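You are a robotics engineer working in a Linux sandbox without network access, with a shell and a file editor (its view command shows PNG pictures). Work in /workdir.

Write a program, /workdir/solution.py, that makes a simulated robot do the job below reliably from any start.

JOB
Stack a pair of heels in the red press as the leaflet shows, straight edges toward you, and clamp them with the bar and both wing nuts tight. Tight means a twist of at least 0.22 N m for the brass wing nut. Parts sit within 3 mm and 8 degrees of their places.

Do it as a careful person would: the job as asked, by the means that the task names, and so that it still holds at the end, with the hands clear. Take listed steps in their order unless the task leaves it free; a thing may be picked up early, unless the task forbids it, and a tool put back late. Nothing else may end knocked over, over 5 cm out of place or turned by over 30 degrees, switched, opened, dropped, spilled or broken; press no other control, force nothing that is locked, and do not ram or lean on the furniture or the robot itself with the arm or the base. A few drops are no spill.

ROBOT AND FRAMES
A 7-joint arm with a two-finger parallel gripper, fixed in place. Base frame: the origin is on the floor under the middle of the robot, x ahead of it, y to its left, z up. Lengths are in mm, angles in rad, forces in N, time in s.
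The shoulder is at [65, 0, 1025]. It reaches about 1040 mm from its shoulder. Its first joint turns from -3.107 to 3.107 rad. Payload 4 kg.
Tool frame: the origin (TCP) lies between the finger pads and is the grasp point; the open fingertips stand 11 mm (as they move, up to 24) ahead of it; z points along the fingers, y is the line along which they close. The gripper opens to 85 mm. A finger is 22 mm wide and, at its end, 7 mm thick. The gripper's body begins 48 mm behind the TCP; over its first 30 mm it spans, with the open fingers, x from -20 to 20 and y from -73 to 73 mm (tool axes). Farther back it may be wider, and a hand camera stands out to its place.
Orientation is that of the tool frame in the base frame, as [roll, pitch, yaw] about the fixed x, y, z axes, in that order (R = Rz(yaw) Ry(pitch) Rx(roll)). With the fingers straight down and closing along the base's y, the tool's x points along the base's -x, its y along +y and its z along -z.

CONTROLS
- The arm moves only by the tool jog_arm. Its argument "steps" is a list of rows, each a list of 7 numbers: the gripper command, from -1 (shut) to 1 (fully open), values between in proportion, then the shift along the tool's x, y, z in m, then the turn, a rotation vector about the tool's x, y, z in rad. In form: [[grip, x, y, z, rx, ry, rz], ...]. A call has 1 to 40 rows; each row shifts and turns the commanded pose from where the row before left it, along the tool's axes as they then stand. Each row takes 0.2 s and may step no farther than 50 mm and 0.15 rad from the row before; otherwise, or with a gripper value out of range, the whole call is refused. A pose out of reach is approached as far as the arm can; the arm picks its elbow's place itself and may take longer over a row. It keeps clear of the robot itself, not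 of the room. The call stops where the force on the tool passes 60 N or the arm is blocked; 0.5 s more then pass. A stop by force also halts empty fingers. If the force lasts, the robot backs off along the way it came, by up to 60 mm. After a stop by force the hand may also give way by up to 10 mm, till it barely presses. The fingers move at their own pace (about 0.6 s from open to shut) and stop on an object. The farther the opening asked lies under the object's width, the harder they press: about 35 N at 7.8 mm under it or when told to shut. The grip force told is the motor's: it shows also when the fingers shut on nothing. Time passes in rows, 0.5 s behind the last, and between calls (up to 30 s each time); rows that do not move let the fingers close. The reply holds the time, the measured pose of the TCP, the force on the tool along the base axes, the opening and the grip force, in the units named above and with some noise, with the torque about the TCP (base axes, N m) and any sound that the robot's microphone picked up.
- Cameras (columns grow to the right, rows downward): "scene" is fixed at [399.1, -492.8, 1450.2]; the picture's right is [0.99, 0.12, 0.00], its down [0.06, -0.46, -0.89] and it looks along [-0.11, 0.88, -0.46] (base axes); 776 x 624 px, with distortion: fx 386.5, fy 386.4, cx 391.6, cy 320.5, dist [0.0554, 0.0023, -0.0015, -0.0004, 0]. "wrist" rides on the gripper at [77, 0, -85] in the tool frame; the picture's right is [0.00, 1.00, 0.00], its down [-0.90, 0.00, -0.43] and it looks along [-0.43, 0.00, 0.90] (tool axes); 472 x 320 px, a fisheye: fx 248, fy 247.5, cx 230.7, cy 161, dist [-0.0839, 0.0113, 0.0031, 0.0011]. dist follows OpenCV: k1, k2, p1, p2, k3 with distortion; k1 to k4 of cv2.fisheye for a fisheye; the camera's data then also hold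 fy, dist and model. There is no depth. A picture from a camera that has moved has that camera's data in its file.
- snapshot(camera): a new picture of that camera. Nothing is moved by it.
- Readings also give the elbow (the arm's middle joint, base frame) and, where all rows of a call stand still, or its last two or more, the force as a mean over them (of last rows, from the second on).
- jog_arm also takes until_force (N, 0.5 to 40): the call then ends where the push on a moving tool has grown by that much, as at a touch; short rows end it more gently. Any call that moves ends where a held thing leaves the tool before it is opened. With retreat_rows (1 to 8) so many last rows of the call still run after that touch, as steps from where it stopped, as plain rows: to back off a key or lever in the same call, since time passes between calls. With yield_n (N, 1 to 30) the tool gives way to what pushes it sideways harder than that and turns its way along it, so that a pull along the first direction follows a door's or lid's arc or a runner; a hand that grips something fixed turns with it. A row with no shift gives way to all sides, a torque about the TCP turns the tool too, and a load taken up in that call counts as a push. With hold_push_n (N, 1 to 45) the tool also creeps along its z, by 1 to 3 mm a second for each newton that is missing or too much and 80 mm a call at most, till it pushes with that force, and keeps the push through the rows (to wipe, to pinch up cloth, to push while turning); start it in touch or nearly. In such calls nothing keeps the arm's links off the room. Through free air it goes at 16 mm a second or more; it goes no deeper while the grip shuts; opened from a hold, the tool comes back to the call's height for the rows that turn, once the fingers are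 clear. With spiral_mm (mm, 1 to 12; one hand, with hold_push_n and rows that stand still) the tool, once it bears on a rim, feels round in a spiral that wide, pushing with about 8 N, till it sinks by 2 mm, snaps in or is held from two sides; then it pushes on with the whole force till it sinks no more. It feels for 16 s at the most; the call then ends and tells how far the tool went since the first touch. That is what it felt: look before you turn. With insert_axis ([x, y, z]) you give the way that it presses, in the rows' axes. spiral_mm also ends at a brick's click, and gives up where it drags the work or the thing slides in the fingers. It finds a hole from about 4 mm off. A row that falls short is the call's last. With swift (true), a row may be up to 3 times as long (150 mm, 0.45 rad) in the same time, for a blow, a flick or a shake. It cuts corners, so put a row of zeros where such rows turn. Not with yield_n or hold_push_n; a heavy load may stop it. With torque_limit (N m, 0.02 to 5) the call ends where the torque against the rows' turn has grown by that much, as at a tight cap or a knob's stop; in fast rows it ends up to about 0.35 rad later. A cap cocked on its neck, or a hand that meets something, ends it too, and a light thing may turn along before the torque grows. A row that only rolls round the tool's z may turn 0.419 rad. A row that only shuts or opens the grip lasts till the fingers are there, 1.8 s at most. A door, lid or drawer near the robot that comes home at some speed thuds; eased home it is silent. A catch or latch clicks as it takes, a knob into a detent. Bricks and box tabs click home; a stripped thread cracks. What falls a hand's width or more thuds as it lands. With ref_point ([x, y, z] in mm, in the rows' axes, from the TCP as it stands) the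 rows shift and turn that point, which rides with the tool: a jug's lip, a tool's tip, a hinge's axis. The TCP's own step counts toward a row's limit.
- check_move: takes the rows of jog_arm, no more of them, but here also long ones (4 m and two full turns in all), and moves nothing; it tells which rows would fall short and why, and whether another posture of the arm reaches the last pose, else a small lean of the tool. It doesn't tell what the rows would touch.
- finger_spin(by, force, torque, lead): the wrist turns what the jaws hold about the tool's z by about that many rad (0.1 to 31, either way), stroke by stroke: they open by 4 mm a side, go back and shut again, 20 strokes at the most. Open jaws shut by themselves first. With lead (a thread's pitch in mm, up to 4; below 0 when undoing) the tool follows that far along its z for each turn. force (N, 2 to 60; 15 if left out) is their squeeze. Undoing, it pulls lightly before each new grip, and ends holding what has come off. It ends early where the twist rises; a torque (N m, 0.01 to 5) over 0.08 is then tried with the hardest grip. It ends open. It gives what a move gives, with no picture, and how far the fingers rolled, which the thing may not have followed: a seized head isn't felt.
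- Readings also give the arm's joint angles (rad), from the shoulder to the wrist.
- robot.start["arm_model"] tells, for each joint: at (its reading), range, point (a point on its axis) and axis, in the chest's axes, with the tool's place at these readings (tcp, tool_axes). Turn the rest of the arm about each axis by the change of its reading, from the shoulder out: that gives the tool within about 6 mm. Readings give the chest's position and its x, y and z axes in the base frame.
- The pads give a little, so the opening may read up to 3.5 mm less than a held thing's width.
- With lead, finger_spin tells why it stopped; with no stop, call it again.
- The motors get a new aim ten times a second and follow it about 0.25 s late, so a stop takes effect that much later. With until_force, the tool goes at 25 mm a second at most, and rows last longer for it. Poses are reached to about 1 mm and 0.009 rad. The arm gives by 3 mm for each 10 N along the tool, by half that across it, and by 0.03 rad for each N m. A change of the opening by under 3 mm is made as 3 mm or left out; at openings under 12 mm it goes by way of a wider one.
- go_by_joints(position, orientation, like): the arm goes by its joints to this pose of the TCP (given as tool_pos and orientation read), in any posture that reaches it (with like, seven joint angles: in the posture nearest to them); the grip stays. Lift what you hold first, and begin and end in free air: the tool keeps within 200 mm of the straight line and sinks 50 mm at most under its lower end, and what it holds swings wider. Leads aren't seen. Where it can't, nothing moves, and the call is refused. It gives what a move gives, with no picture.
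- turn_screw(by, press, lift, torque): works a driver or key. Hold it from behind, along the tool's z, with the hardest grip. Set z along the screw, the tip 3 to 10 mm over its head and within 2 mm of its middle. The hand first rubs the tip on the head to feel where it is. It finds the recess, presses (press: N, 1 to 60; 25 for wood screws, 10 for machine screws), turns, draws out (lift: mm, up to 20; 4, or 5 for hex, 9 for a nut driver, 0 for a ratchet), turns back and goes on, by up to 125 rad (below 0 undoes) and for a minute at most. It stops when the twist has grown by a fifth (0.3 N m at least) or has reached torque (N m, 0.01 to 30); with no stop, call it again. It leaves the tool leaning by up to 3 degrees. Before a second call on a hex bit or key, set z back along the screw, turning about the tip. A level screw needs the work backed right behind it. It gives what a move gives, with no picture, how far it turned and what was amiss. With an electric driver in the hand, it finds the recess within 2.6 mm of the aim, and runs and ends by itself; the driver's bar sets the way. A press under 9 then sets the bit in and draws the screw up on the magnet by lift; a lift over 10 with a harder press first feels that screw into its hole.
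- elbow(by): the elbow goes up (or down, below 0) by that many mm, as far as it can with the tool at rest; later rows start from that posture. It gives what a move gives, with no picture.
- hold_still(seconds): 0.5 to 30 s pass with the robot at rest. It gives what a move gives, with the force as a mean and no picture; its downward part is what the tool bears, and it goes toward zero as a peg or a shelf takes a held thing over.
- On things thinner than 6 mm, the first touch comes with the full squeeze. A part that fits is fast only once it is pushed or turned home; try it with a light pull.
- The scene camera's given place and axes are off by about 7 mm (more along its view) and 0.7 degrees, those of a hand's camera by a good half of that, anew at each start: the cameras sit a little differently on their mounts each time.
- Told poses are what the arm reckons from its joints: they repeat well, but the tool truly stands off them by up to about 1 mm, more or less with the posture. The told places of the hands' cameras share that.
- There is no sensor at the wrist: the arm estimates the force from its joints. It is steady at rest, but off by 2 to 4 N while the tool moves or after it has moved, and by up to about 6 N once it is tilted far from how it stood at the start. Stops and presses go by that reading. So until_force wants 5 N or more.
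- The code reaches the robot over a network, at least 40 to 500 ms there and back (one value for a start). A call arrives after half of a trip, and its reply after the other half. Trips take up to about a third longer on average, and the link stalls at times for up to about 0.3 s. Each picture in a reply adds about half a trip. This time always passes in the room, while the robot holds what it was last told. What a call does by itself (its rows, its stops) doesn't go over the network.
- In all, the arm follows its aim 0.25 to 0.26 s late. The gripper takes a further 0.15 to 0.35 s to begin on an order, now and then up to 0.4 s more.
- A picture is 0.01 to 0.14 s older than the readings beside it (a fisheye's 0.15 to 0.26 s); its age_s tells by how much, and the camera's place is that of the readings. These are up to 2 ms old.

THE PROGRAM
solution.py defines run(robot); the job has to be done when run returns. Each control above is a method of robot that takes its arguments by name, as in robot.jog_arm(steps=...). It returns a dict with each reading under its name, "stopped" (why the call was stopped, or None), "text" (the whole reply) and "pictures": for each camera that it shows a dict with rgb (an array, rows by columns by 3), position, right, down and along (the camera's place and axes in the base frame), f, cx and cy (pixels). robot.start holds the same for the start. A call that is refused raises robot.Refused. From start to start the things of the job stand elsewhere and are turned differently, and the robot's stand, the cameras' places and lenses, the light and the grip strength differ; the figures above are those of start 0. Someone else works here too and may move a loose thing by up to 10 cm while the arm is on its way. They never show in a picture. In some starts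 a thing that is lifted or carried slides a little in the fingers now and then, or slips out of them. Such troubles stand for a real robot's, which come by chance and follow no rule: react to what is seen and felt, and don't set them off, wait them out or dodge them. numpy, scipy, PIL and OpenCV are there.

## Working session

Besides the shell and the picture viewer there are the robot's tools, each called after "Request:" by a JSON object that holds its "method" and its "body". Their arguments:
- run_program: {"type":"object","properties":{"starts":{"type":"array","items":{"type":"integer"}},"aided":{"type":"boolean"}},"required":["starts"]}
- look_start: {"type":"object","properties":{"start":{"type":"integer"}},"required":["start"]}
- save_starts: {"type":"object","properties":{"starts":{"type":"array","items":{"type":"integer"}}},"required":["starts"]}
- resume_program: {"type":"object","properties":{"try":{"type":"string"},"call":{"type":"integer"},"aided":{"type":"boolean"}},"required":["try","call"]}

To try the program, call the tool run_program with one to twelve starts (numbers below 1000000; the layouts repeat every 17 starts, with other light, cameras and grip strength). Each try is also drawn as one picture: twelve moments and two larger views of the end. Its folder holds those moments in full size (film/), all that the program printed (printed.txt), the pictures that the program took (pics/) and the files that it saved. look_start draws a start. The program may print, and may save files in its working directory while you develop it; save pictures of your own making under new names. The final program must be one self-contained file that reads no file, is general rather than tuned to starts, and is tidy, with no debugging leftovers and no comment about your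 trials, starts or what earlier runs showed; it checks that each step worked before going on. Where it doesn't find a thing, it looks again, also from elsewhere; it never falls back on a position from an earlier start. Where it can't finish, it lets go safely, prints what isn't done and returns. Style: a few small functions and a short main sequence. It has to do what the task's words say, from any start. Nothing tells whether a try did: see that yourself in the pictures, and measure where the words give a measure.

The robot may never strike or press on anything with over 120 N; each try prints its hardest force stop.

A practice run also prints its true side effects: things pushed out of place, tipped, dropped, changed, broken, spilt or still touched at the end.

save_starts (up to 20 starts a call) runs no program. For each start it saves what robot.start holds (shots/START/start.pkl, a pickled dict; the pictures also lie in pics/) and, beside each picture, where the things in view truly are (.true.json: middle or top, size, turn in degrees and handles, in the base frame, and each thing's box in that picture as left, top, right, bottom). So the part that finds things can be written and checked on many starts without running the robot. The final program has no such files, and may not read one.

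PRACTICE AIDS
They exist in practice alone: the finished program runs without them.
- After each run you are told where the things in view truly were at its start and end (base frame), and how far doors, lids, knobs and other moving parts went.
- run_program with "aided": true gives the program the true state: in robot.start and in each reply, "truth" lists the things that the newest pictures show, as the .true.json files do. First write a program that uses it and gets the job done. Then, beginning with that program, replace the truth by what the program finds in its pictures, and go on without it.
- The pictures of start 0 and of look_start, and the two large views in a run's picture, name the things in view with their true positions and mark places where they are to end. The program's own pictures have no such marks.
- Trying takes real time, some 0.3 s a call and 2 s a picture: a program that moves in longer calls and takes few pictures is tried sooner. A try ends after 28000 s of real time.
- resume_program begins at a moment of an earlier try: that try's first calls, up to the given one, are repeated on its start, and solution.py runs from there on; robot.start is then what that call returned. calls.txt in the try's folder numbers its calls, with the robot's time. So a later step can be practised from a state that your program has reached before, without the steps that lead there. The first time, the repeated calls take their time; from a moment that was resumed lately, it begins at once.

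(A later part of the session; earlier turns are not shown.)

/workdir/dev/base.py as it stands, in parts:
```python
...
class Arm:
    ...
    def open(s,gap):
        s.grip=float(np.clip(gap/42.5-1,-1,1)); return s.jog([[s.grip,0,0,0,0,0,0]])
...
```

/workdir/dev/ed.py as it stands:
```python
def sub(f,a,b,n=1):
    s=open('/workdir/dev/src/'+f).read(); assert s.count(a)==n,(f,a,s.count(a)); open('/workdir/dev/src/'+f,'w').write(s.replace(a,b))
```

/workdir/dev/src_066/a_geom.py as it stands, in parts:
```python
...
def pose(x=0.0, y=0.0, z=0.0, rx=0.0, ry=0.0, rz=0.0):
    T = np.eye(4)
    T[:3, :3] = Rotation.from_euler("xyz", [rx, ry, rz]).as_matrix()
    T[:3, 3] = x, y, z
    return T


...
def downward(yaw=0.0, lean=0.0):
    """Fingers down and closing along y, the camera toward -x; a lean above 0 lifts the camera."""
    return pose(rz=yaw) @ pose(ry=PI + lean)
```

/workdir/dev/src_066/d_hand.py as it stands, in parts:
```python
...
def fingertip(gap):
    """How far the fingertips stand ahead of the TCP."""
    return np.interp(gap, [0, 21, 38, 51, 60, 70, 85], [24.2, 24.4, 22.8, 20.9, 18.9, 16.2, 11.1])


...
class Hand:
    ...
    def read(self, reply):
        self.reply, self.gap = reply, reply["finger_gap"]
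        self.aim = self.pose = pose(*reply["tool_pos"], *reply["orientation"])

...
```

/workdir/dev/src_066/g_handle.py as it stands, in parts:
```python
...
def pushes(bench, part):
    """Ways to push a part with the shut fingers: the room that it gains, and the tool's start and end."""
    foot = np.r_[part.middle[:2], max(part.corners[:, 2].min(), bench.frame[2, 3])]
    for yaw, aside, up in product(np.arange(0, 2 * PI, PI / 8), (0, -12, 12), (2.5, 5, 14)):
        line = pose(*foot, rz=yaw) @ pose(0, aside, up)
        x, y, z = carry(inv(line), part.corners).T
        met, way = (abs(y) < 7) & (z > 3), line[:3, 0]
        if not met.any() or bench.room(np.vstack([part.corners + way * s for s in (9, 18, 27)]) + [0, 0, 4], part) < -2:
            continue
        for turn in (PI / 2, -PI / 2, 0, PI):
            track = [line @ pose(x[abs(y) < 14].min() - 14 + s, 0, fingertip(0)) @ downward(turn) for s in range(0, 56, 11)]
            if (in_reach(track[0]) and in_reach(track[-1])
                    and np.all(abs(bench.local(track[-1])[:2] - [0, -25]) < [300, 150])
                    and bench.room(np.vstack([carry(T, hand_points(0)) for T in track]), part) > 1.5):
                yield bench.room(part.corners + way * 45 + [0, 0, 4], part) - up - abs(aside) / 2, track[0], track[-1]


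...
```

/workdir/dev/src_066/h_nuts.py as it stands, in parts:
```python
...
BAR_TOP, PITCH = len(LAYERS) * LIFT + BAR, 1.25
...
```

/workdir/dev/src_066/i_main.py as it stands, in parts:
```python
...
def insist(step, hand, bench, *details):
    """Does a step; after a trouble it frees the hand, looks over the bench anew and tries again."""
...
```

```bash
cd /workdir/dev; cat final.py; python3 final.py; wc -l ../solution.py; awk 'length>120{print FILENAME":"FNR": "length": "$0}' ../solution.py; cat src/d_hand.py src/e_press.py src/h_nuts.py
```

```text
import glob,re
s=''.join(open(f).read() for f in sorted(glob.glob('/workdir/dev/src/*.py')))
s=''.join(l for l in s.splitlines(True) if not re.match(r'\s*(note\(|keep\(|log=\[\]|log\.append)',l))
s=s.replace('counted(robot)','robot')
s=re.sub(r'\n+(# -{10,})',r'\n\n\n\1',s)
s=re.sub(r'\n{4,}','\n\n\n',s).rstrip()+'\n'
open('/workdir/solution.py','w').write(s)
compile(s,'solution.py','exec')
print(len(s.splitlines()),'lines; longest',max(map(len,s.splitlines())))
for w in ('note','keep(','six(','ncalls','counted','open(','log='):
    for i,l in enumerate(s.splitlines()):
        if w in l: print(w,i+1,l)
1338 lines; longest 124
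counted 741         """Enters the surest of some sightings as the loose parts; true if all parts are accounted for."""
1338 ../solution.py
../solution.py:1012: 124:             track = [line @ pose(x[abs(y) < 14].min() - 14 + s, 0, fingertip(0)) @ downward(turn) for s in range(0, 56, 11)]
../solution.py:1179: 122:     guesses = [press @ pose(side * STUD_X, 0, BAR_TOP + z, rz=turn) for z in (1, 5) for turn in np.arange(0, PI, PI / 10)]


# ---------------------------------------------------------------- the arm

SHOULDER = np.array([60.0, 0, 1025])
UPPER_ARM, FOREARM, WRIST = 421.0, 314.0, 310.0
CAMERA = np.array([76.6, 0, -85])


def fingertip(gap):
    """How far the fingertips stand ahead of the TCP."""
    return np.interp(gap, [0, 21, 38, 51, 60, 70, 85], [24.2, 24.4, 22.8, 20.9, 18.9, 16.2, 11.1])


def hand_points(gap):
    """Points on the fingers, the gripper's body and the camera, in the tool frame."""
    tip, side = fingertip(gap), gap / 2
    knees = np.array([(11, side, tip), (11, side + 7, tip), (11, side + 12, tip - 7), (11, side + 13, tip - 18),
                      (14, side + 26, tip - 40), (20, max(side + 31, 62), -48), (20, 66, -78)])
    profile = np.vstack([knees[:4], np.linspace(knees[3:-1], knees[4:], 6)[1:].reshape(-1, 3)])
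    fingers = [profile * [x, y, 1] for x in np.linspace(-1, 1, 9) for y in (-1, 1)]
    return np.vstack([*fingers, prism(circle(0, 0, 40), -78, -140), prism(circle(0, 0, 50), -160, -WRIST),
                      prism(box(22, 28), 8, -25) + CAMERA])


def bearing(T):
    return np.arctan2(T[1, 3] - SHOULDER[1], T[0, 3] - SHOULDER[0])


def posture(T):
    """The joint angles that give a pose with the elbow straight up."""
    x, y, z = carry(T, [0, 0, -WRIST]) - SHOULDER
    bend = np.arccos(np.clip((x * x + y * y + z * z - UPPER_ARM ** 2 - FOREARM ** 2)
                             / (2 * UPPER_ARM * FOREARM), -1, 1))
    rise = np.arctan2(np.hypot(x, y), z) - np.arctan2(FOREARM * np.sin(bend), UPPER_ARM + FOREARM * np.cos(bend))
    R = (inv(pose(ry=rise + bend, rz=np.arctan2(y, x))) @ T)[:3, :3]
    return np.array([np.arctan2(y, x), rise, 0, bend, -np.arctan2(R[1, 2], R[0, 2]),
                     np.arccos(np.clip(R[2, 2], -1, 1)), -np.arctan2(-R[2, 1], R[2, 0])])


def in_reach(T, spare=0.0):
    """Whether the arm reaches a pose, with so many rad to spare in its joints."""
    joints = posture(T)
    return 0.45 + spare < joints[3] < 2.42 - spare and joints[5] < 1.95 and abs(joints[6]) < 2.7 - spare


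def looking_at(point, distance, yaw, lean=0.0):
    """The tool pose that has a point in the open upper part of the hand camera's picture."""
    T = downward(yaw, lean)
    T[:3, 3] = point - carry(T, CAMERA + distance * np.array([-0.2, 0, 0.98]))
    return T


def between(start, goal, turn, pace):
    """Evenly spaced poses up to a goal, turning about the vertical by `turn`."""
    tilts = [Rotation.from_matrix((pose(rz=-heading(T)) @ T)[:3, :3]) for T in (start, goal)]
    tilt, shift = (tilts[0].inv() * tilts[1]).as_rotvec(), (goal - start)[:3, 3]
    count = int(max(np.linalg.norm(shift) / pace, (abs(turn) + np.linalg.norm(tilt)) / 0.14)) + 1
    poses = []
    for s in np.arange(1, count + 1) / count:
        T = pose(*start[:3, 3] + s * shift, rz=heading(start) + s * turn)
        T[:3, :3] = T[:3, :3] @ (tilts[0] * Rotation.from_rotvec(s * tilt)).as_matrix()
        poses.append(T)
    return poses


class Hand:
    """The robot's tool. `aim` is the commanded pose and `pose` the measured one.

    `load` is the part that it holds, posed in the tool frame, and `taken_at` where it took it.
    """

    def __init__(self, robot):
        self.robot, self.mount, self.load, self.taken_at = robot, np.eye(4), None, None
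        self.read(robot.start)
        self.opening = min(self.gap, 85.0)
        self.offset = robot.start["pictures"]["wrist"]["position"] - carry(self.pose, CAMERA)

    def read(self, reply):
        self.reply, self.gap = reply, reply["finger_gap"]
        self.aim = self.pose = pose(*reply["tool_pos"], *reply["orientation"])

    def look(self):
        self.follow([self.aim] * 2)
        return View(self.robot.snapshot(camera="wrist")["pictures"]["wrist"], self.offset, self.mount)

    def path(self, goals, pace):
        """Poses from the aim through goals, turning the way round that the last joint allows."""
        poses = [self.aim]
        for goal in goals:
            turn = wrap(heading(goal) - heading(poses[-1]))
            leg = between(poses[-1], goal, turn, pace)
            last_joint = np.unwrap([self.reply["joint angles"][6]] + [posture(T)[6] for T in poses + leg])
            if abs(last_joint[-1]) > PI and abs(turn) > 0.3:
                leg = between(poses[-1], goal, turn - 2 * PI * np.sign(turn), pace)
            poses += leg + [goal]
        return poses[1:-1]

    def rows(self, poses):
        steps = [inv(A) @ B for A, B in zip([self.aim, *poses], poses)]
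        return [np.r_[self.opening / 42.5 - 1, S[:3, 3] / 1000,
                      Rotation.from_matrix(S[:3, :3]).as_rotvec()].tolist() for S in steps]

    def follow(self, poses, **options):
        """Runs through poses; tells why the arm stopped short, if it did."""
        for i in range(0, len(poses), 40):
            part = poses[i:i + 40]
            self.read(self.robot.jog_arm(steps=self.rows(part), **options))
            if self.load and "left the tool" in (self.reply["stopped"] or ""):
                self.load = None
                raise Trouble("the part slipped out of the fingers")
            if self.reply["stopped"]:
                return self.reply["stopped"]
            if np.linalg.norm((self.pose - part[-1])[:3, 3]) < 6 and "hold_push_n" not in options:
                self.aim = part[-1]
        return None

    def complete(self, poses):
        """Runs through poses, and makes up for a small miss at the end."""
        stopped = self.follow(poses)
        if not stopped and 6 <= np.linalg.norm((self.pose - poses[-1])[:3, 3]) < 15:
            stopped = self.follow(self.path(poses[-1:], 10))
        if stopped or np.linalg.norm((self.pose - poses[-1])[:3, 3]) >= 6:
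            raise Trouble(f"the arm did not get there ({stopped or 'out of reach'})")

    def go(self, *goals):
        self.complete(self.path(goals, 40))

    def feel(self, goal, force=6, pace=2):
        """Moves gently toward a goal; true if it touched something on the way."""
        return bool(self.follow(self.path([goal], pace), until_force=force))

    def grip(self, opening):
        self.opening = float(np.clip(opening, 0, 85))
        self.follow([self.aim])

    def unwind(self, goal):
        """Goes to a pose high over the bench and brings the elbow back up; false if the arm cannot."""
        try:
            self.read(self.robot.go_by_joints(
                position=goal[:3, 3].tolist(), like=posture(goal).tolist(),
                orientation=Rotation.from_matrix(goal[:3, :3]).as_euler("xyz").tolist()))
        except self.robot.Refused:
            return False
        self.follow(self.path([goal], 40))
        return True


# ---------------------------------------------------------------- finding the press

def stencil(outline, step, margin):
    """A kernel that gives the mean inside an outline less the mean of a band around it."""
    size = int((np.hypot(*outline.T).max() + margin) / step) + 2
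    inside = np.zeros((2 * size + 1,) * 2, np.uint8)
    cv2.fillPoly(inside, [np.round((outline / step + size) * 16).astype(np.int32)], 1, shift=4)
    band = (ndimage.distance_transform_edt(1 - inside) * step <= margin) & (inside == 0)
    return (inside / inside.sum() - band / band.sum()).astype(np.float32)


def spots(likeness, outlines, points, margin, turns, least):
    """Where one of some outlines fits a map of likeness: (score, pose) pairs, the best first."""
    step, likeness = np.linalg.norm(points[0, 1] - points[0, 0]), likeness.astype(np.float32)
    scores = np.max([[cv2.filter2D(likeness, -1, stencil(outline @ pose(rz=turn)[:2, :2].T, step, margin),
                                   borderType=cv2.BORDER_CONSTANT) for turn in turns] for outline in outlines], 0)
    best, zero = scores.max(0), np.arctan2(*(points[0, 1] - points[0, 0])[1::-1])
    peaks = np.argwhere((best == ndimage.maximum_filter(best, int(30 / step))) & (best > least))
    found = [(best[i, j], pose(*points[i, j], rz=zero + turns[scores[:, i, j].argmax()])) for i, j in peaks]
    return sorted(found, key=lambda spot: -spot[0])


def red_plates(views, heights):
    """Red rectangles of the plate's size in some pictures, the best first, turned to face the robot."""
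    found = []
    for view, z in product(views, heights):
        rgb, seen, points = view.flatten(pose(400, 0, z), (600, 900), 6)
        tones = np.log(rgb + 4)
        red, green, blue = np.moveaxis(tones - np.median((tones - tones[..., 1:2])[seen], 0), -1, 0)
        likeness = np.clip((red - green - 1.5 * abs(green - blue) - 0.15) / 0.25, 0, 1) * seen
        found += spots(likeness, [box(125, 50)], points, 20, np.arange(0, PI, PI / 36), 0.35)
    found = [T for _, T in sorted(found, key=lambda spot: -spot[0])]
    return [T @ pose(rz=PI * (np.cos(heading(T) + PI / 2 - bearing(T)) < 0)) for T in found]


def see_press(view, guesses):
    """The pose of the empty press, if one of the guesses holds."""
    for guess in guesses:
        T, _ = refine(view, PLATE_EDGES, guess, [10, 10, 15, 0, 0, 0.1], (9, 6, 3))
        both_ways = [refine(view, EMPTY_PRESS, T @ pose(rz=turn), [3, 3, 5, 0, 0, 0.03]) for turn in (0, PI)]
        press, share = max(both_ways, key=lambda found: found[1])
        if share > 0.7:
            return press
    return None


def find_press(hand):
    """Looks from above at whatever might be the press, and then all round."""
    level = 750.0     # a first guess of a workbench's height
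    leads = [T[:3, 3] for T in red_plates(map(View, hand.robot.start["pictures"].values()), [level])[:4]]
    leads += [SHOULDER + [520 * np.cos(a), 520 * np.sin(a), level - SHOULDER[2]] for a in (0.7, 0, -0.7, 1.4)]
    for lead in leads:
        goal = looking_at([*lead[:2], level], 400, bearing(pose(*lead)) + PI, 0.2)
        if in_reach(goal) and hand.unwind(goal):
            view = hand.look()
            press = see_press(view, red_plates([view], level + np.arange(-80, 81, 20))[:4])
            if press is not None:
                return press
    raise Trouble("the red press was not found")


def fit_mount(sightings, press):
    """The correction of the hand camera, and the press's pose, that agree best with all pictures."""
    doubt = np.array([4, 4, 6, 0.007, 0.007, 0.007, 30, 30, 30, 0.1])

    def errors(scaled):
        x = scaled * doubt
        for view, _ in sightings:
            view.pose = view.told @ pose(*x[:6])
        T = press @ pose(*x[6:9], rz=x[9])
        return np.concatenate([3 * scaled, *(misfit(view, T, *found) for view, found in sightings)])

    x = least_squares(errors, np.zeros(10)).x * doubt
    return pose(*x[:6]), press @ pose(*x[6:9], rz=x[9])


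def calibrate(hand, press):
    """Looks at the press from all sides to learn how the hand camera sits; gives the press's pose."""
    sightings = []
    for x, distance, turn, lean in ((0, 330, 0, 0.3), (-70, 210, 0, 0.45), (70, 210, 0, 0), (40, 190, -1.2, 0),
                                    (0, 210, -2.3, 0), (0, 230, -1.2, 0.4), (0, 230, 1.2, 0.4),
                                    (0, 210, 2.3, 0), (-40, 190, 1.2, 0)):
        goal = looking_at(carry(press, [x, 0, 0]), distance, bearing(press) + PI + turn, lean)
        if in_reach(goal):
            hand.go(goal)
            view = hand.look()
            seen = see_press(view, [press])
            if seen is not None:
                found = match(view, EMPTY_PRESS, seen, 1.5)
                sightings.append((view, [values[abs(misfit(view, seen, *found)) < 0.8] for values in found]))
                hand.mount, press = fit_mount(sightings, press)
    if len(sightings) < 4:
        raise Trouble("the press is not seen well enough")
    return press


# ---------------------------------------------------------------- the wing nuts

SIDES = (-1, 1)
BAR_TOP, PITCH = len(LAYERS) * LIFT + BAR, 1.25
SNUG, TIGHT = 0.5, 1.05     # N m as read; tight is the 0.22 asked for, well over the reading's error and the rub
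TIP_UP = 1.2                # the hand's lean when it sets a nut on its foot


def stand_up(hand, bench):
    """Tips the hand over and sets a nut, held by its wing tips, on its foot; a dipped one is only laid level."""
    dip = np.arcsin(hand.load.pose[2, 2])
    for place, yaw in product(free_places(bench, bench.frame @ pose(y=-140)), (0, PI)):
        T = downward(heading(bench.frame) + yaw, dip if dip > 0.3 else TIP_UP)
        T[:3, 3] = place[:3, 3] - Part("nut", T @ hand.load.pose).place[:3, 3]
        if (in_reach(T) and in_reach(raised(T, 110)) and abs(posture(T)[4]) < 1.8
                and bench.room(carry(T, hand_points(60)) + [0, 0, 4]) > 20):
            break
    else:
        raise Trouble("there is no room to stand a nut up")
    over = raised(T, HEIGHTS[0] - bench.local(T)[2])
    level = pose(*over[:3, 3]) @ downward(heading(T))
    tipping = let_down(hand, bench, [level, *between(level, over, 0, 25)])
    travel(hand, bench, tipping[0])
    hand.go(*tipping, raised(T, 15))
    touch_down(hand, T)
    note("stand", bench.local(place)[:2], yaw, dip, [round(bench.local(t)[2]) for t in tipping], six(inv(place) @ hand.pose @ hand.load.pose), hand.reply["t"])
    bench.loose.append(Part("nut", place @ pose(rz=heading(inv(place) @ let_go(hand, 18).place))))
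    hand.go(over, level)


def wind(hand, axis, by, step, **options):
    """Turns the hand clockwise about an upright axis; tells why it stopped short, if it did."""
    count, axis = int(abs(by) / step) + 1, pose(*axis[:3, 3])
    return hand.follow([axis @ pose(rz=-by * (i + 1) / count) @ inv(axis) @ hand.aim for i in range(count)], **options)


def over_stud(press, side, yaw, up=0.0):
    """The tool pose in which the pads lie round the hub of a nut on a stud."""
    return pose(*carry(press, [side * STUD_X, 0, BAR_TOP + 3 + fingertip(2 * HUB) + up])) @ downward(yaw)


def see_nut(hand, bench, side):
    """Looks at a stud; gives the press's pose and that of the nut in the press frame, or None for no nut."""
    hand.opening = 60
    travel(hand, bench, over_stud(bench.press, side, heading(bench.press) + PI * (side > 0), 35))
    view = hand.look()
    press = see_plate(view, bench, side)
    guesses = [press @ pose(side * STUD_X, 0, BAR_TOP + z, rz=turn) for z in (1, 5) for turn in np.arange(0, PI, PI / 10)]
    nut = fits(view, "nut", guesses, lambda guess: [0.3, 0.3, 3, 0, 0, 0.2])[0]
    note("nut", side, nut.share, six(inv(press) @ nut.pose), hand.reply["t"])
    return press, inv(press) @ nut.pose if nut.share > 0.55 else None


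def grip_nut(hand, press, side, nut):
    """Grips a nut that sits on its stud."""
    if nut is None:
        raise Trouble("no nut is seen on the stud")
    yaw = min(heading(press @ nut) + np.array([0, PI]), key=lambda yaw: abs(posture(over_stud(press, side, yaw))[6]))
    hand.opening = 48
    hand.go(over_stud(press, side, yaw, 30))
    if hand.feel(over_stud(press, side, yaw), force=12, pace=5):
        raise Trouble("the fingers did not come down beside the nut")
    hand.grip(0)


def fetch_upright(hand, bench, side):
    """Takes a nut by its hub, standing it on its foot first if it lies on its side."""
    for _ in range(4):
        fetch(hand, bench, "nut", side)
        if not Part("nut", hand.pose @ hand.load.pose).on_its_side:
            return
        stand_up(hand, bench)
    raise Trouble("no nut stays on its foot")


def thread_catches(hand, stud):
    """Turns the held nut on a stud under a light push, and pulls to see whether the thread holds it."""
    hand.feel(raised(hand.aim, -16), pace=1)
    note("touch", six(inv(stud) @ hand.pose @ hand.load.pose), hand.reply["joint angles"])
    wind(hand, stud, np.clip(hand.reply["joint angles"][6] + 2.6, 0.5, 2), 0.14, hold_push_n=10, torque_limit=0.6)
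    note("wound", six(inv(stud) @ hand.pose @ hand.load.pose), hand.reply["wrist_force"], hand.reply["stopped"])
    height = hand.pose[2, 3]
    hand.feel(raised(hand.aim, 20), force=10, pace=1)
    note("pulled", hand.pose[2, 3] - height, hand.reply["wrist_force"], (hand.reply["stopped"] or "")[:50])
    return hand.pose[2, 3] < height + 3


def start_nut(hand, bench, side):
    """Gets a nut onto the thread of a stud. After a trouble one may be sitting there already."""
    seat = pose(side * STUD_X, 0, BAR_TOP)
    press, nut = see_nut(hand, bench, side) if "nut" in bench.fallen else (bench.press, None)
    if nut is None:
        fetch_upright(hand, bench, side)
        stud = line_up(hand, bench, turned_to(hand, seat, side), STUD_TOP)
    else:
        grip_nut(hand, press, side, nut)
        stud, hand.load, hand.taken_at = press @ seat, Part("nut", inv(hand.pose) @ press @ nut), hand.pose
        bench.loose = [part for part in bench.loose if apart(part.place, stud) > 30]
    for _ in range(3):
        if thread_catches(hand, stud):
            bench.placed.append(let_go(hand, 30))
            return
        stud = line_up(hand, bench, turned_to(hand, seat, side), STUD_TOP)
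        wind(hand, stud, hand.reply["joint angles"][6] - 1.5, 0.14)
    raise Trouble("the nut's thread did not catch")


def turn_nut(hand, press, side, by, stride, twist, **options):
    """Turns the gripped nut, feeling after each stride, and lets go; true if it stopped at the given twist."""
    reached = False
    log=[]
    while by > 0.05 and not reached:
        if posture(hand.aim)[6] < 0.2 - PI / 2:
            hand.grip(48)
            hand.go(over_stud(press, side, heading(hand.pose)))
            wind(hand, hand.aim, -PI, 0.41)
            hand.grip(0)
        if not 12 < hand.gap < 30:
            raise Trouble("the nut is not between the fingers")
        turn = min(by, stride, posture(hand.aim)[6] + PI / 2)
        wind(hand, hand.aim, turn, 0.3, **options)
        by -= turn
        pried_open = hand.gap > 25      # the wings force the jaws apart: a weak grip gives no more twist
        reached = hand.reply["torque"][2] > (SNUG if pried_open else twist)
        log.append(f'{hand.reply["torque"][2]:.2f}/{hand.gap:.0f}')
    note(" turned", by, hand.reply["finger_force"], *log[-16:])
    hand.grip(48)
    hand.go(raised(hand.aim, 40))
    return reached


def run_down(hand, bench, side):
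    """Spins a nut down till it all but touches the bar."""
    for _ in range(4):
        press, nut = see_nut(hand, bench, side)
        if nut is not None and nut[2, 3] < BAR_TOP + 0.7:
            return
        grip_nut(hand, press, side, nut)
        by = (nut[2, 3] - BAR_TOP + 0.4) / PITCH * 2 * PI
        if turn_nut(hand, press, side, by, PI, TIGHT, torque_limit=0.6) and nut[2, 3] < BAR_TOP + 2:
            return
    raise Trouble("the nut does not run down")


def tighten(hand, bench, twist):
    """Brings both nuts to a twist by quarter turns, one after the other, so that the bar stays level."""
    reached = []
    for side in SIDES * 12:
        press, nut = see_nut(hand, bench, side)
        grip_nut(hand, press, side, nut)
        reached.append(turn_nut(hand, press, side, PI / 2, 0.12, twist) and nut[2, 3] < BAR_TOP + 2)
        if reached[-2:] == [True, True]:
            return
    raise Trouble("the nuts do not come tight on the bar")
```

```bash
cd /workdir/dev; cat > p70.py <<'E'
from ed import sub
sub('g_handle.py','''        for turn in (PI / 2, -PI / 2, 0, PI):
            track = [line @ pose(x[abs(y) < 14].min() - 14 + s, 0, fingertip(0)) @ downward(turn) for s in range(0, 56, 11)]
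''','''        behind = line @ pose(x[abs(y) < 14].min() - 14, 0, fingertip(0))
        for turn in (PI / 2, -PI / 2, 0, PI):
            track = [behind @ pose(s) @ downward(turn) for s in range(0, 56, 11)]
''')
sub('h_nuts.py','''    guesses = [press @ pose(side * STUD_X, 0, BAR_TOP + z, rz=turn) for z in (1, 5) for turn in np.arange(0, PI, PI / 10)]
''','''    guesses = [press @ pose(side * STUD_X, 0, BAR_TOP + z, rz=turn)
               for z, turn in product((1, 5), np.arange(0, PI, PI / 10))]
''')
E
PYTHONPATH=. python3 p70.py; python3 final.py; cp -r src src_068; python3 - <<'E'
import ast,builtins
src=open('/workdir/solution.py').read()
t=ast.parse(src)
# unused / undefined top-level names
defs=set(); 
for n in t.body:
    if isinstance(n,(ast.FunctionDef,ast.ClassDef)): defs.add(n.name)
    elif isinstance(n,ast.Assign):
        for x in ast.walk(n):
            if isinstance(x,ast.Name) and isinstance(x.ctx,ast.Store): defs.add(x.id)
    elif isinstance(n,(ast.Import,ast.ImportFrom)):
        for a in n.names: defs.add(a.asname or a.name)
loads={x.id for x in ast.walk(t) if isinstance(x,ast.Name) and isinstance(x.ctx,ast.Load)}
stores={x.id for x in ast.walk(t) if isinstance(x,ast.Name) and isinstance(x.ctx,ast.Store)}|{a.arg for x in ast.walk(t) if isinstance(x,ast.arguments) for a in x.args+x.kwonlyargs+[y for y in (x.vararg,x.kwarg) if y]}|{x.name for x in ast.walk(t) if isinstance(x,(ast.FunctionDef,ast.ExceptHandler))}
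print('unused',defs-loads); print('undefined',loads-defs-stores-set(dir(builtins)))
attrs={x.attr for x in ast.walk(t) if isinstance(x,ast.Attribute)}
print('unused methods',[f.name for c in t.body if isinstance(c,ast.ClassDef) for f in c.body if isinstance(f,ast.FunctionDef) and f.name not in attrs and not f.name.startswith('__')])
for f in ast.walk(t):
    if isinstance(f,ast.FunctionDef):
        st={x.id for x in ast.walk(f) if isinstance(x,ast.Name) and isinstance(x.ctx,ast.Store)}|{a.arg for a in f.args.args}
        ld={x.id for x in ast.walk(f) if isinstance(x,ast.Name) and isinstance(x.ctx,ast.Load)}
        u=st-ld-{'_','self'}
        if u: print(f.name,'unused locals',u)
        if f.end_lineno-f.lineno>28: print(f.name,'len',f.end_lineno-f.lineno+1)
E
tail -62 ../solution.py
```

```text
1340 lines; longest 120
counted 741         """Enters the surest of some sightings as the loose parts; true if all parts are accounted for."""
unused set()
undefined set()
unused methods []
askew unused locals {'guess'}
            return
    raise Trouble("the nuts do not come tight on the bar")


# ---------------------------------------------------------------- the job

STEPS = ([(stack, kind, side) for kind in LAYERS for side in SIDES] + [(stack, "bar", -1)]
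         + [(step, side) for side in SIDES for step in (start_nut, run_down)] + [(tighten, SNUG), (tighten, TIGHT)])


def clear_hand(hand, bench):
    """Puts back what is still in the fingers and gets the hand out of the way."""
    hand.follow([hand.aim] * 3)
    if hand.load and hand.gap > hand.opening + 2 and not hand.feel(raised(hand.aim, 30), force=20, pace=3):
        travel(hand, bench, raised(hand.taken_at, 20))
        hand.feel(raised(hand.taken_at, -10), force=5)
    hand.load = None
    hand.grip(max(hand.gap + 10, 30))
    withdraw(hand, bench)


def back_off(hand):
    """Sets down whatever could not be put back, right where it is, and lifts the open hand clear."""
    with suppress(Trouble, hand.robot.Refused):
        if hand.load:
            hand.feel(raised(hand.aim, -150), force=5, pace=4)
    hand.load = None
    with suppress(hand.robot.Refused):
        hand.grip(max(hand.gap + 10, 30))
        hand.feel(raised(hand.aim, 60), force=20, pace=4)


def insist(step, hand, bench, *details):
    """Does a step; after a trouble it frees the hand, looks over the bench anew and tries again."""
    for troubles in range(8):
        try:
            if troubles:
                clear_hand(hand, bench)
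                survey(hand, bench)
            elif abs(hand.reply["joint angles"][2]) > 0.6:
                withdraw(hand, bench)
            return step(hand, bench, *details)
        except (Trouble, hand.robot.Refused) as trouble:
            print(f"{step.__name__} {details}: {trouble}")
            bench.fallen = {details[0] if step is stack else "nut"}
    clear_hand(hand, bench)
    raise Trouble("a step failed again and again")


def run(robot):
    hand, to_do = Hand(robot), list(STEPS)
    try:
        bench = Bench(calibrate(hand, find_press(hand)))
        insist(survey, hand, bench)
        while to_do:
            insist(to_do[0][0], hand, bench, *to_do[0][1:])
            to_do.pop(0)
        withdraw(hand, bench)
        print("Done: both heels are stacked and clamped.")
    except (Trouble, robot.Refused) as trouble:
        print(f"Stopped, as {trouble}. Not done:", [(step.__name__, *details) for step, *details in to_do])
        back_off(hand)
```

```bash
cd /workdir/dev; cat > p71.py <<'E'
from ed import sub
sub('i_main.py','''            insist(to_do[0][0], hand, bench, *to_do[0][1:])
''','''            step, *details = to_do[0]
            insist(step, hand, bench, *details)
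''')
E
PYTHONPATH=. python3 p71.py; python3 final.py; rm -rf src_068; cp -r src src_068; cp ../solution.py final_068.py; tail -16 ../solution.py
```

```text
1341 lines; longest 120
counted 741         """Enters the surest of some sightings as the loose parts; true if all parts are accounted for."""


def run(robot):
    hand, to_do = Hand(robot), list(STEPS)
    try:
        bench = Bench(calibrate(hand, find_press(hand)))
        insist(survey, hand, bench)
        while to_do:
            step, *details = to_do[0]
            insist(step, hand, bench, *details)
            to_do.pop(0)
        withdraw(hand, bench)
        print("Done: both heels are stacked and clamped.")
    except (Trouble, robot.Refused) as trouble:
        print(f"Stopped, as {trouble}. Not done:", [(step.__name__, *details) for step, *details in to_do])
        back_off(hand)
```

Request:
{"method": "run_program", "body": {"starts": [1036,1037,1038,1039,1040,1041,1042,1043,1044,1045,1046,1047]}}

```text
start 1036: the program ran to its end; ended at 1384 s after 704 calls; force stops 0; side effects: none; picture: runs/068_start1036/film.png
truly, at the start (base frame, mm): cream heel lift middle [410.0, 523.0, 744.0], turned 111.0 degrees; cream heel lift middle [481.0, 115.0, 744.0], turned -108.0 degrees; orange heel lift middle [576.0, 368.0, 744.0], turned 142.0 degrees; orange heel lift middle [239.0, 637.0, 744.0], turned -41.0 degrees; brown heel lift middle [136.0, 533.0, 744.0], turned -59.0 degrees; brown heel lift middle [691.0, 318.0, 744.0], turned 157.0 degrees; black top piece middle [572.0, 187.0, 744.0], turned 174.0 degrees; black top piece middle [217.0, 477.0, 744.0], turned 13.0 degrees; press bar middle [325.0, 298.0, 746.0], turned 104.0 degrees; brass wing nut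 middle [502.0, 301.0, 748.0], turned 11.0 degrees; brass wing nut middle [292.0, 538.0, 748.0], turned 100.0 degrees
truly, at the end (base frame, mm): cream heel lift middle [428.0, 380.0, 756.0], turned -45.0 degrees; cream heel lift middle [372.0, 435.0, 756.0], turned -45.0 degrees; orange heel lift middle [372.0, 435.0, 764.0], turned -45.0 degrees; orange heel lift middle [428.0, 379.0, 764.0], turned -45.0 degrees; brown heel lift middle [371.0, 434.0, 772.0], turned -45.0 degrees; brown heel lift middle [427.0, 378.0, 772.0], turned -45.0 degrees; black top piece middle [427.0, 378.0, 780.0], turned -46.0 degrees; black top piece middle [370.0, 433.0, 780.0], turned -45.0 degrees; press bar middle [399.0, 405.0, 790.0], turned -45.0 degrees; brass wing nut middle [330.0, 473.0, 806.0], turned -140.0 degrees; brass wing nut middle [466.0, 337.0, 806.0], turned 62.0 degrees; heel leaflet middle [552.0, 618.0, 873.0], turned -45.0 degrees
Done: both heels are stacked and clamped.

start 1037: the program ran to its end; ended at 1270 s after 735 calls; force stops 0; side effects: none; picture: runs/068_start1037/film.png
truly, at the start (base frame, mm): cream heel lift middle [359.0, 610.0, 744.0], turned 32.0 degrees; cream heel lift middle [689.0, 320.0, 744.0], turned -67.0 degrees; orange heel lift middle [581.0, 270.0, 744.0], turned 87.0 degrees; orange heel lift middle [206.0, 557.0, 744.0], turned -143.0 degrees; brown heel lift middle [290.0, 518.0, 744.0], turned 142.0 degrees; brown heel lift middle [491.0, 234.0, 744.0], turned -126.0 degrees; black top piece middle [554.0, 471.0, 744.0], turned 30.0 degrees; black top piece middle [165.0, 683.0, 744.0], turned 61.0 degrees; press bar middle [222.0, 402.0, 746.0], turned 135.0 degrees; brass wing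 nut middle [218.0, 740.0, 748.0], turned 147.0 degrees; brass wing nut middle [345.0, 302.0, 748.0], turned 51.0 degrees; heel leaflet middle [644.0, 628.0, 873.0], turned -46.0 degrees
truly, at the end (base frame, mm): cream heel lift middle [408.0, 470.0, 756.0], turned -45.0 degrees; cream heel lift middle [463.0, 415.0, 756.0], turned -45.0 degrees; orange heel lift middle [407.0, 470.0, 764.0], turned -45.0 degrees; orange heel lift middle [462.0, 415.0, 764.0], turned -45.0 degrees; brown heel lift middle [406.0, 470.0, 772.0], turned -45.0 degrees; brown heel lift middle [462.0, 414.0, 772.0], turned -45.0 degrees; black top piece middle [406.0, 469.0, 780.0], turned -45.0 degrees; black top piece middle [461.0, 413.0, 780.0], turned -45.0 degrees; press bar middle [433.0, 441.0, 790.0], turned 135.0 degrees; brass wing nut middle [501.0, 373.0, 806.0], turned -62.0 degrees; brass wing nut middle [365.0, 508.0, 806.0], turned 46.0 degrees; heel leaflet middle [644.0, 628.0, 873.0], turned -46.0 degrees
start_nut (1,): the arm did not get there (out of reach)
Done: both heels are stacked and clamped.

start 1038: the program ran to its end; ended at 1472 s after 823 calls; force stops 0; side effects: none; picture: runs/068_start1038/film.png
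truly, at the start (base frame, mm): cream heel lift middle [280.0, 457.0, 744.0], turned 15.0 degrees; cream heel lift middle [501.0, 158.0, 744.0], turned -153.0 degrees; orange heel lift middle [359.0, 328.0, 744.0], turned 46.0 degrees; orange heel lift middle [193.0, 548.0, 744.0], turned 84.0 degrees; brown heel lift middle [185.0, 397.0, 744.0], turned -105.0 degrees; brown heel lift middle [733.0, 232.0, 744.0], turned 29.0 degrees; black top piece middle [641.0, 289.0, 744.0], turned 154.0 degrees; black top piece middle [538.0, 415.0, 744.0], turned -8.0 degrees; press bar middle [299.0, 262.0, 746.0], turned -48.0 degrees; brass wing nut middle [368.0, 534.0, 748.0], turned -127.0 degrees; brass wing nut middle [540.0, 261.0, 748.0], turned 142.0 degrees
truly, at the end (base frame, mm): cream heel lift middle [408.0, 399.0, 756.0], turned -44.0 degrees; cream heel lift middle [463.0, 344.0, 756.0], turned -45.0 degrees; orange heel lift middle [408.0, 399.0, 764.0], turned -45.0 degrees; orange heel lift middle [463.0, 344.0, 764.0], turned -45.0 degrees; brown heel lift middle [407.0, 398.0, 772.0], turned -45.0 degrees; brown heel lift middle [462.0, 343.0, 772.0], turned -45.0 degrees; black top piece middle [461.0, 343.0, 780.0], turned -45.0 degrees; black top piece middle [406.0, 398.0, 780.0], turned -45.0 degrees; press bar middle [433.0, 370.0, 790.0], turned 135.0 degrees; brass wing nut middle [501.0, 302.0, 806.0], turned -15.0 degrees; brass wing nut middle [365.0, 438.0, 806.0], turned -133.0 degrees; heel leaflet middle [628.0, 566.0, 873.0], turned -46.0 degrees
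stack ('orange', -1): the part slipped out of the fingers
stack ('brown', -1): the part slipped out of the fingers
start_nut (-1,): the part slipped out of the fingers
Done: both heels are stacked and clamped.

start 1039: the program ran to its end; ended at 1507 s after 784 calls; force stops 0; side effects: none; picture: runs/068_start1039/film.png
truly, at the start (base frame, mm): cream heel lift middle [374.0, 636.0, 744.0], turned 67.0 degrees; cream heel lift middle [420.0, 204.0, 744.0], turned -8.0 degrees; orange heel lift middle [640.0, 388.0, 744.0], turned -90.0 degrees; orange heel lift middle [214.0, 627.0, 744.0], turned 142.0 degrees; brown heel lift middle [279.0, 683.0, 744.0], turned -48.0 degrees; brown heel lift middle [509.0, 282.0, 744.0], turned 117.0 degrees; black top piece middle [567.0, 446.0, 744.0], turned -11.0 degrees; black top piece middle [106.0, 730.0, 744.0], turned 124.0 degrees; press bar middle [186.0, 514.0, 746.0], turned -43.0 degrees; brass wing nut middle [459.0, 398.0, 748.0], turned -62.0 degrees; brass wing nut middle [361.0, 337.0, 748.0], turned -80.0 degrees
truly, at the end (base frame, mm): cream heel lift middle [392.0, 486.0, 756.0], turned -45.0 degrees; cream heel lift middle [337.0, 541.0, 756.0], turned -45.0 degrees; orange heel lift middle [391.0, 485.0, 764.0], turned -45.0 degrees; orange heel lift middle [337.0, 540.0, 764.0], turned -45.0 degrees; brown heel lift middle [336.0, 540.0, 772.0], turned -45.0 degrees; black top piece middle [335.0, 539.0, 780.0], turned -45.0 degrees; black top piece middle [391.0, 485.0, 780.0], turned -45.0 degrees; press bar middle [362.0, 512.0, 790.0], turned -45.0 degrees; brass wing nut middle [431.0, 443.0, 806.0], turned -81.0 degrees; brass wing nut middle [295.0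, 579.0, 806.0], turned 43.0 degrees; heel leaflet middle [535.0, 706.0, 873.0], turned -42.0 degrees
Done: both heels are stacked and clamped.

start 1040: the program ran to its end; ended at 1284 s after 709 calls; force stops 0; side effects: none; picture: runs/068_start1040/film.png
truly, at the start (base frame, mm): cream heel lift middle [216.0, 422.0, 744.0], turned 83.0 degrees; cream heel lift middle [547.0, 67.0, 744.0], turned -151.0 degrees; orange heel lift middle [668.0, 231.0, 744.0], turned -127.0 degrees; orange heel lift middle [306.0, 607.0, 744.0], turned -37.0 degrees; brown heel lift middle [140.0, 366.0, 744.0], turned 117.0 degrees; brown heel lift middle [505.0, 188.0, 744.0], turned -130.0 degrees; black top piece middle [574.0, 294.0, 744.0], turned -82.0 degrees; black top piece middle [152.0, 503.0, 744.0], turned -95.0 degrees; press bar middle [333.0, 240.0, 746.0], turned 157.0 degrees; brass wing nut middle [282.0, 492.0, 748.0], turned 149.0 degrees; brass wing nut middle [601.0, 145.0, 748.0], turned 36.0 degrees
truly, at the end (base frame, mm): cream heel lift middle [428.0, 309.0, 756.0], turned -45.0 degrees; cream heel lift middle [372.0, 364.0, 756.0], turned -45.0 degrees; orange heel lift middle [372.0, 364.0, 764.0], turned -45.0 degrees; orange heel lift middle [427.0, 309.0, 764.0], turned -45.0 degrees; brown heel lift middle [427.0, 308.0, 772.0], turned -45.0 degrees; brown heel lift middle [371.0, 363.0, 772.0], turned -45.0 degrees; black top piece middle [371.0, 363.0, 780.0], turned -45.0 degrees; black top piece middle [426.0, 307.0, 780.0], turned -45.0 degrees; press bar middle [398.0, 334.0, 790.0], turned 135.0 degrees; brass wing nut middle [330.0, 402.0, 806.0], turned 42.0 degrees; brass wing nut middle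 [466.0, 267.0, 806.0], turned -78.0 degrees; heel leaflet middle [592.0, 528.0, 873.0], turned -45.0 degrees
stack ('cream', 1): the part slipped out of the fingers
stack ('orange', 1): the part slipped out of the fingers
Done: both heels are stacked and clamped.

start 1041: the program ran to its end; ended at 1715 s after 903 calls; force stops 0; side effects: none; picture: runs/068_start1041/film.png
truly, at the start (base frame, mm): cream heel lift middle [380.0, 525.0, 744.0], turned 105.0 degrees; cream heel lift middle [523.0, 77.0, 744.0], turned 95.0 degrees; orange heel lift middle [445.0, 144.0, 744.0], turned -84.0 degrees; orange heel lift middle [330.0, 643.0, 744.0], turned 55.0 degrees; brown heel lift middle [184.0, 367.0, 744.0], turned -63.0 degrees; brown heel lift middle [686.0, 228.0, 744.0], turned -160.0 degrees; black top piece middle [546.0, 219.0, 744.0], turned -115.0 degrees; black top piece middle [228.0, 442.0, 744.0], turned 24.0 degrees; press bar middle [292.0, 230.0, 746.0], turned -48.0 degrees; brass wing nut middle [620.0, 187.0, 748.0], turned -95.0 degrees; brass wing nut middle [373.0, 271.0, 748.0], turned -39.0 degrees
truly, at the end (base frame, mm): cream heel lift middle [373.0, 364.0, 756.0], turned -45.0 degrees; cream heel lift middle [427.0, 309.0, 756.0], turned -45.0 degrees; orange heel lift middle [372.0, 364.0, 764.0], turned -45.0 degrees; orange heel lift middle [427.0, 308.0, 764.0], turned -45.0 degrees; brown heel lift middle [371.0, 363.0, 772.0], turned -46.0 degrees; brown heel lift middle [426.0, 308.0, 772.0], turned -46.0 degrees; black top piece middle [370.0, 362.0, 780.0], turned -46.0 degrees; black top piece middle [425.0, 307.0, 780.0], turned -45.0 degrees; press bar middle [397.0, 335.0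, 790.0], turned 135.0 degrees; brass wing nut middle [466.0, 267.0, 806.0], turned -54.0 degrees; brass wing nut middle [330.0, 402.0, 806.0], turned 48.0 degrees; heel leaflet middle [626.0, 507.0, 873.0], turned -45.0 degrees
stack ('cream', -1): the part slipped out of the fingers
stack ('cream', -1): the part slipped out of the fingers
stack ('brown', -1): the part slipped out of the fingers
stack ('black', -1): the part slipped out of the fingers
start_nut (-1,): the part slipped out of the fingers
start_nut (-1,): the part slipped out of the fingers
Done: both heels are stacked and clamped.

start 1042: the program ran to its end; ended at 1224 s after 706 calls; force stops 0; side effects: none; picture: runs/068_start1042/film.png
truly, at the start (base frame, mm): cream heel lift middle [165.0, 583.0, 744.0], turned 99.0 degrees; cream heel lift middle [609.0, 354.0, 744.0], turned 126.0 degrees; orange heel lift middle [344.0, 233.0, 744.0], turned -98.0 degrees; orange heel lift middle [82.0, 701.0, 744.0], turned -179.0 degrees; brown heel lift middle [24.0, 545.0, 744.0], turned -143.0 degrees; brown heel lift middle [420.0, 295.0, 744.0], turned 64.0 degrees; black top piece middle [471.0, 212.0, 744.0], turned -51.0 degrees; black top piece middle [213.0, 755.0, 744.0], turned -119.0 degrees; press bar middle [186.0, 383.0, 746.0], turned 146.0 degrees; brass wing nut middle [459.0, 409.0, 748.0], turned -108.0 degrees; brass wing nut middle [272.0, 617.0, 748.0], turned 146.0 degrees; red lasting pin middle [-110.0, 736.0, 764.0], turned -45.0 degrees; red lasting pin middle [-85.0, 761.0, 764.0], turned -45.0 degrees; red lasting pin middle [-132.0, 759.0, 764.0], turned -45.0 degrees; red lasting pin middle [-108.0, 783.0, 764.0], turned -45.0 degrees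; red lasting pin middle [-155.0, 781.0, 764.0], turned -45.0 degrees
truly, at the end (base frame, mm): cream heel lift middle [322.0, 415.0, 756.0], turned -45.0 degrees; cream heel lift middle [266.0, 470.0, 756.0], turned -45.0 degrees; orange heel lift middle [266.0, 470.0, 764.0], turned -45.0 degrees; orange heel lift middle [321.0, 414.0, 764.0], turned -45.0 degrees; brown heel lift middle [265.0, 469.0, 772.0], turned -45.0 degrees; brown heel lift middle [321.0, 414.0, 772.0], turned -45.0 degrees; black top piece middle [264.0, 469.0, 780.0], turned -45.0 degrees; black top piece middle [320.0, 413.0, 780.0], turned -45.0 degrees; press bar middle [292.0, 441.0, 790.0], turned 135.0 degrees; brass wing nut middle [224.0, 508.0, 806.0], turned -138.0 degrees; brass wing nut middle [360.0, 373.0, 806.0], turned 95.0 degrees; heel leaflet middle [502.0, 623.0, 873.0], turned -45.0 degrees
Done: both heels are stacked and clamped.

start 1043: the program ran to its end; ended at 1216 s after 613 calls; force stops 0; side effects: none; picture: runs/068_start1043/film.png
truly, at the start (base frame, mm): cream heel lift middle [305.0, 466.0, 744.0], turned -79.0 degrees; cream heel lift middle [542.0, 152.0, 744.0], turned -67.0 degrees; orange heel lift middle [463.0, 89.0, 744.0], turned -97.0 degrees; orange heel lift middle [193.0, 587.0, 744.0], turned -7.0 degrees; brown heel lift middle [222.0, 416.0, 744.0], turned 50.0 degrees; brown heel lift middle [686.0, 144.0, 744.0], turned -26.0 degrees; black top piece middle [626.0, 273.0, 744.0], turned -134.0 degrees; black top piece middle [354.0, 594.0, 744.0], turned 86.0 degrees; press bar middle [348.0, 214.0, 746.0], turned -66.0 degrees; brass wing nut middle [476.0, 421.0, 748.0], turned 83.0 degrees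; brass wing nut middle [532.0, 337.0, 748.0], turned 134.0 degrees; red lasting pin middle [32.0, 595.0, 764.0], turned -45.0 degrees; red lasting pin middle [57.0, 619.0, 764.0], turned -45.0 degrees; red lasting pin middle [9.0, 617.0, 764.0], turned -45.0 degrees; red lasting pin middle [34.0, 642.0, 764.0], turned -45.0 degrees; red lasting pin middle [-13.0, 640.0, 764.0], turned -45.0 degrees
truly, at the end (base frame, mm): cream heel lift middle [463.0, 273.0, 756.0], turned -45.0 degrees; cream heel lift middle [408.0, 328.0, 756.0], turned -45.0 degrees; orange heel lift middle [407.0, 328.0, 764.0], turned -45.0 degrees; orange heel lift middle [462.0, 273.0, 764.0], turned -45.0 degrees; brown heel lift middle [462.0, 272.0, 772.0], turned -45.0 degrees; brown heel lift middle [406.0, 328.0, 772.0], turned -45.0 degrees; black top piece middle [406.0, 328.0, 780.0], turned -45.0 degrees; black top piece middle [461.0, 271.0, 780.0], turned -44.0 degrees; press bar middle [434.0, 299.0, 790.0], turned 135.0 degrees; brass wing nut middle [502.0, 227.0, 816.0], turned -118.0 degrees; brass wing nut middle [366.0, 367.0, 807.0], turned 166.0 degrees; heel leaflet middle [627.0, 493.0, 873.0], turned -45.0 degrees
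run_down (1,): no nut is seen on the stud
run_down (1,): no nut is seen on the stud
run_down (1,): no nut is seen on the stud
run_down (1,): no nut is seen on the stud
run_down (1,): no nut is seen on the stud
run_down (1,): no nut is seen on the stud
run_down (1,): no nut is seen on the stud
run_down (1,): no nut is seen on the stud
Stopped, as a step failed again and again. Not done: [('run_down', 1), ('tighten', 0.5), ('tighten', 1.05)]

start 1044: the program ran to its end; ended at 1319 s after 738 calls; force stops 0; side effects: none; picture: runs/068_start1044/film.png
truly, at the start (base frame, mm): cream heel lift middle [332.0, 704.0, 744.0], turned 66.0 degrees; cream heel lift middle [485.0, 154.0, 744.0], turned 65.0 degrees; orange heel lift middle [414.0, 232.0, 744.0], turned 31.0 degrees; orange heel lift middle [287.0, 594.0, 744.0], turned -28.0 degrees; brown heel lift middle [184.0, 697.0, 744.0], turned -39.0 degrees; brown heel lift middle [529.0, 337.0, 744.0], turned 122.0 degrees; black top piece middle [571.0, 242.0, 744.0], turned -164.0 degrees; black top piece middle [495.0, 524.0, 744.0], turned 177.0 degrees; press bar middle [272.0, 406.0, 746.0], turned -27.0 degrees; brass wing nut middle [389.0, 645.0, 748.0], turned 118.0 degrees; brass wing nut middle [539.0, 437.0, 748.0], turned -35.0 degrees
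truly, at the end (base frame, mm): cream heel lift middle [428.0, 451.0, 756.0], turned -45.0 degrees; cream heel lift middle [371.0, 505.0, 756.0], turned -45.0 degrees; orange heel lift middle [427.0, 449.0, 764.0], turned -45.0 degrees; orange heel lift middle [372.0, 505.0, 764.0], turned -45.0 degrees; brown heel lift middle [427.0, 449.0, 772.0], turned -45.0 degrees; brown heel lift middle [371.0, 505.0, 772.0], turned -45.0 degrees; black top piece middle [426.0, 448.0, 780.0], turned -45.0 degrees; black top piece middle [370.0, 504.0, 780.0], turned -45.0 degrees; press bar middle [398.0, 476.0, 790.0], turned -45.0 degrees; brass wing nut middle [466.0, 408.0, 806.0], turned -23.0 degrees; brass wing nut middle [330.0, 544.0, 806.0], turned -43.0 degrees; heel leaflet middle [592.0, 670.0, 873.0], turned -45.0 degrees
Done: both heels are stacked and clamped.

start 1045: the program ran to its end; ended at 1272 s after 704 calls; force stops 0; side effects: none; picture: runs/068_start1045/film.png
truly, at the start (base frame, mm): cream heel lift middle [571.0, 147.0, 744.0], turned -26.0 degrees; cream heel lift middle [411.0, -111.0, 744.0], turned -177.0 degrees; orange heel lift middle [310.0, -70.0, 744.0], turned 32.0 degrees; orange heel lift middle [576.0, 264.0, 744.0], turned 96.0 degrees; brown heel lift middle [369.0, 82.0, 744.0], turned -62.0 degrees; brown heel lift middle [443.0, -198.0, 744.0], turned -160.0 degrees; black top piece middle [523.0, -106.0, 744.0], turned -112.0 degrees; black top piece middle [442.0, 326.0, 744.0], turned 88.0 degrees; press bar middle [287.0, 267.0, 746.0], turned -90.0 degrees; brass wing nut middle [325.0, -1.0, 748.0], turned -169.0 degrees; brass wing nut middle [392.0, 174.0, 748.0], turned 48.0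 degrees; heel leaflet middle [742.0, 105.0, 873.0], turned -90.0 degrees
truly, at the end (base frame, mm): cream heel lift middle [471.0, 66.0, 756.0], turned -90.0 degrees; orange heel lift middle [470.0, 66.0, 764.0], turned -90.0 degrees; orange heel lift middle [470.0, 144.0, 764.0], turned -90.0 degrees; brown heel lift middle [469.0, 144.0, 772.0], turned -90.0 degrees; brown heel lift middle [469.0, 66.0, 772.0], turned -90.0 degrees; black top piece middle [468.0, 144.0, 780.0], turned -90.0 degrees; black top piece middle [468.0, 66.0, 780.0], turned -90.0 degrees; press bar middle [468.0, 105.0, 790.0], turned -90.0 degrees; brass wing nut middle [468.0, 9.0, 806.0], turned 50.0 degrees; brass wing nut middle [468.0, 201.0, 806.0], turned -161.0 degrees; heel leaflet middle [742.0, 105.0, 873.0], turned -90.0 degrees
Done: both heels are stacked and clamped.

start 1046: the program ran to its end; ended at 1472 s after 723 calls; force stops 0; side effects: none; picture: runs/068_start1046/film.png
truly, at the start (base frame, mm): cream heel lift middle [378.0, 639.0, 744.0], turned 73.0 degrees; cream heel lift middle [524.0, 199.0, 744.0], turned -110.0 degrees; orange heel lift middle [467.0, 283.0, 744.0], turned 177.0 degrees; orange heel lift middle [256.0, 767.0, 744.0], turned 109.0 degrees; brown heel lift middle [201.0, 589.0, 744.0], turned -55.0 degrees; brown heel lift middle [620.0, 365.0, 744.0], turned 165.0 degrees; black top piece middle [584.0, 454.0, 744.0], turned 45.0 degrees; black top piece middle [188.0, 448.0, 744.0], turned -41.0 degrees; press bar middle [342.0, 410.0, 746.0], turned 143.0 degrees; brass wing nut middle [302.0, 587.0, 748.0], turned 6.0 degrees; brass wing nut middle [453.0, 521.0, 748.0], turned 105.0 degrees
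truly, at the end (base frame, mm): cream heel lift middle [428.0, 451.0, 756.0], turned -45.0 degrees; cream heel lift middle [372.0, 506.0, 756.0], turned -45.0 degrees; orange heel lift middle [371.0, 505.0, 764.0], turned -45.0 degrees; orange heel lift middle [427.0, 450.0, 764.0], turned -45.0 degrees; brown heel lift middle [371.0, 505.0, 772.0], turned -45.0 degrees; brown heel lift middle [427.0, 450.0, 772.0], turned -45.0 degrees; black top piece middle [426.0, 449.0, 780.0], turned -45.0 degrees; black top piece middle [370.0, 504.0, 780.0], turned -45.0 degrees; press bar middle [398.0, 476.0, 790.0], turned 135.0 degrees; brass wing nut middle [330.0, 544.0, 806.0], turned -40.0 degrees; brass wing nut middle [466.0, 408.0, 806.0], turned 18.0 degrees; heel leaflet middle [606.0, 667.0, 873.0], turned -45.0 degrees
Done: both heels are stacked and clamped.

start 1047: the program ran to its end; ended at 1172 s after 707 calls; force stops 0; side effects: none; picture: runs/068_start1047/film.png
truly, at the start (base frame, mm): cream heel lift middle [170.0, 597.0, 744.0], turned 97.0 degrees; cream heel lift middle [753.0, 220.0, 744.0], turned 125.0 degrees; orange heel lift middle [572.0, 96.0, 744.0], turned 27.0 degrees; orange heel lift middle [229.0, 423.0, 744.0], turned 137.0 degrees; brown heel lift middle [272.0, 653.0, 744.0], turned 14.0 degrees; brown heel lift middle [680.0, 124.0, 744.0], turned -142.0 degrees; black top piece middle [613.0, 184.0, 744.0], turned -29.0 degrees; black top piece middle [348.0, 467.0, 744.0], turned -153.0 degrees; press bar middle [358.0, 327.0, 746.0], turned -47.0 degrees; brass wing nut middle [607.0, 333.0, 748.0], turned -148.0 degrees; brass wing nut middle [512.0, 432.0, 748.0], turned -8.0 degrees
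truly, at the end (base frame, mm): cream heel lift middle [498.0, 308.0, 756.0], turned -45.0 degrees; cream heel lift middle [443.0, 364.0, 756.0], turned -45.0 degrees; brown heel lift middle [497.0, 308.0, 772.0], turned -45.0 degrees; brown heel lift middle [442.0, 363.0, 772.0], turned -45.0 degrees; black top piece middle [497.0, 307.0, 780.0], turned -45.0 degrees; black top piece middle [441.0, 362.0, 780.0], turned -45.0 degrees; press bar middle [468.0, 335.0, 790.0], turned -45.0 degrees; brass wing nut middle [537.0, 267.0, 806.0], turned 172.0 degrees; brass wing nut middle [401.0, 402.0, 806.0], turned 155.0 degrees; heel leaflet middle [644.0, 520.0, 873.0], turned -41.0 degrees
Done: both heels are stacked and clamped.
```

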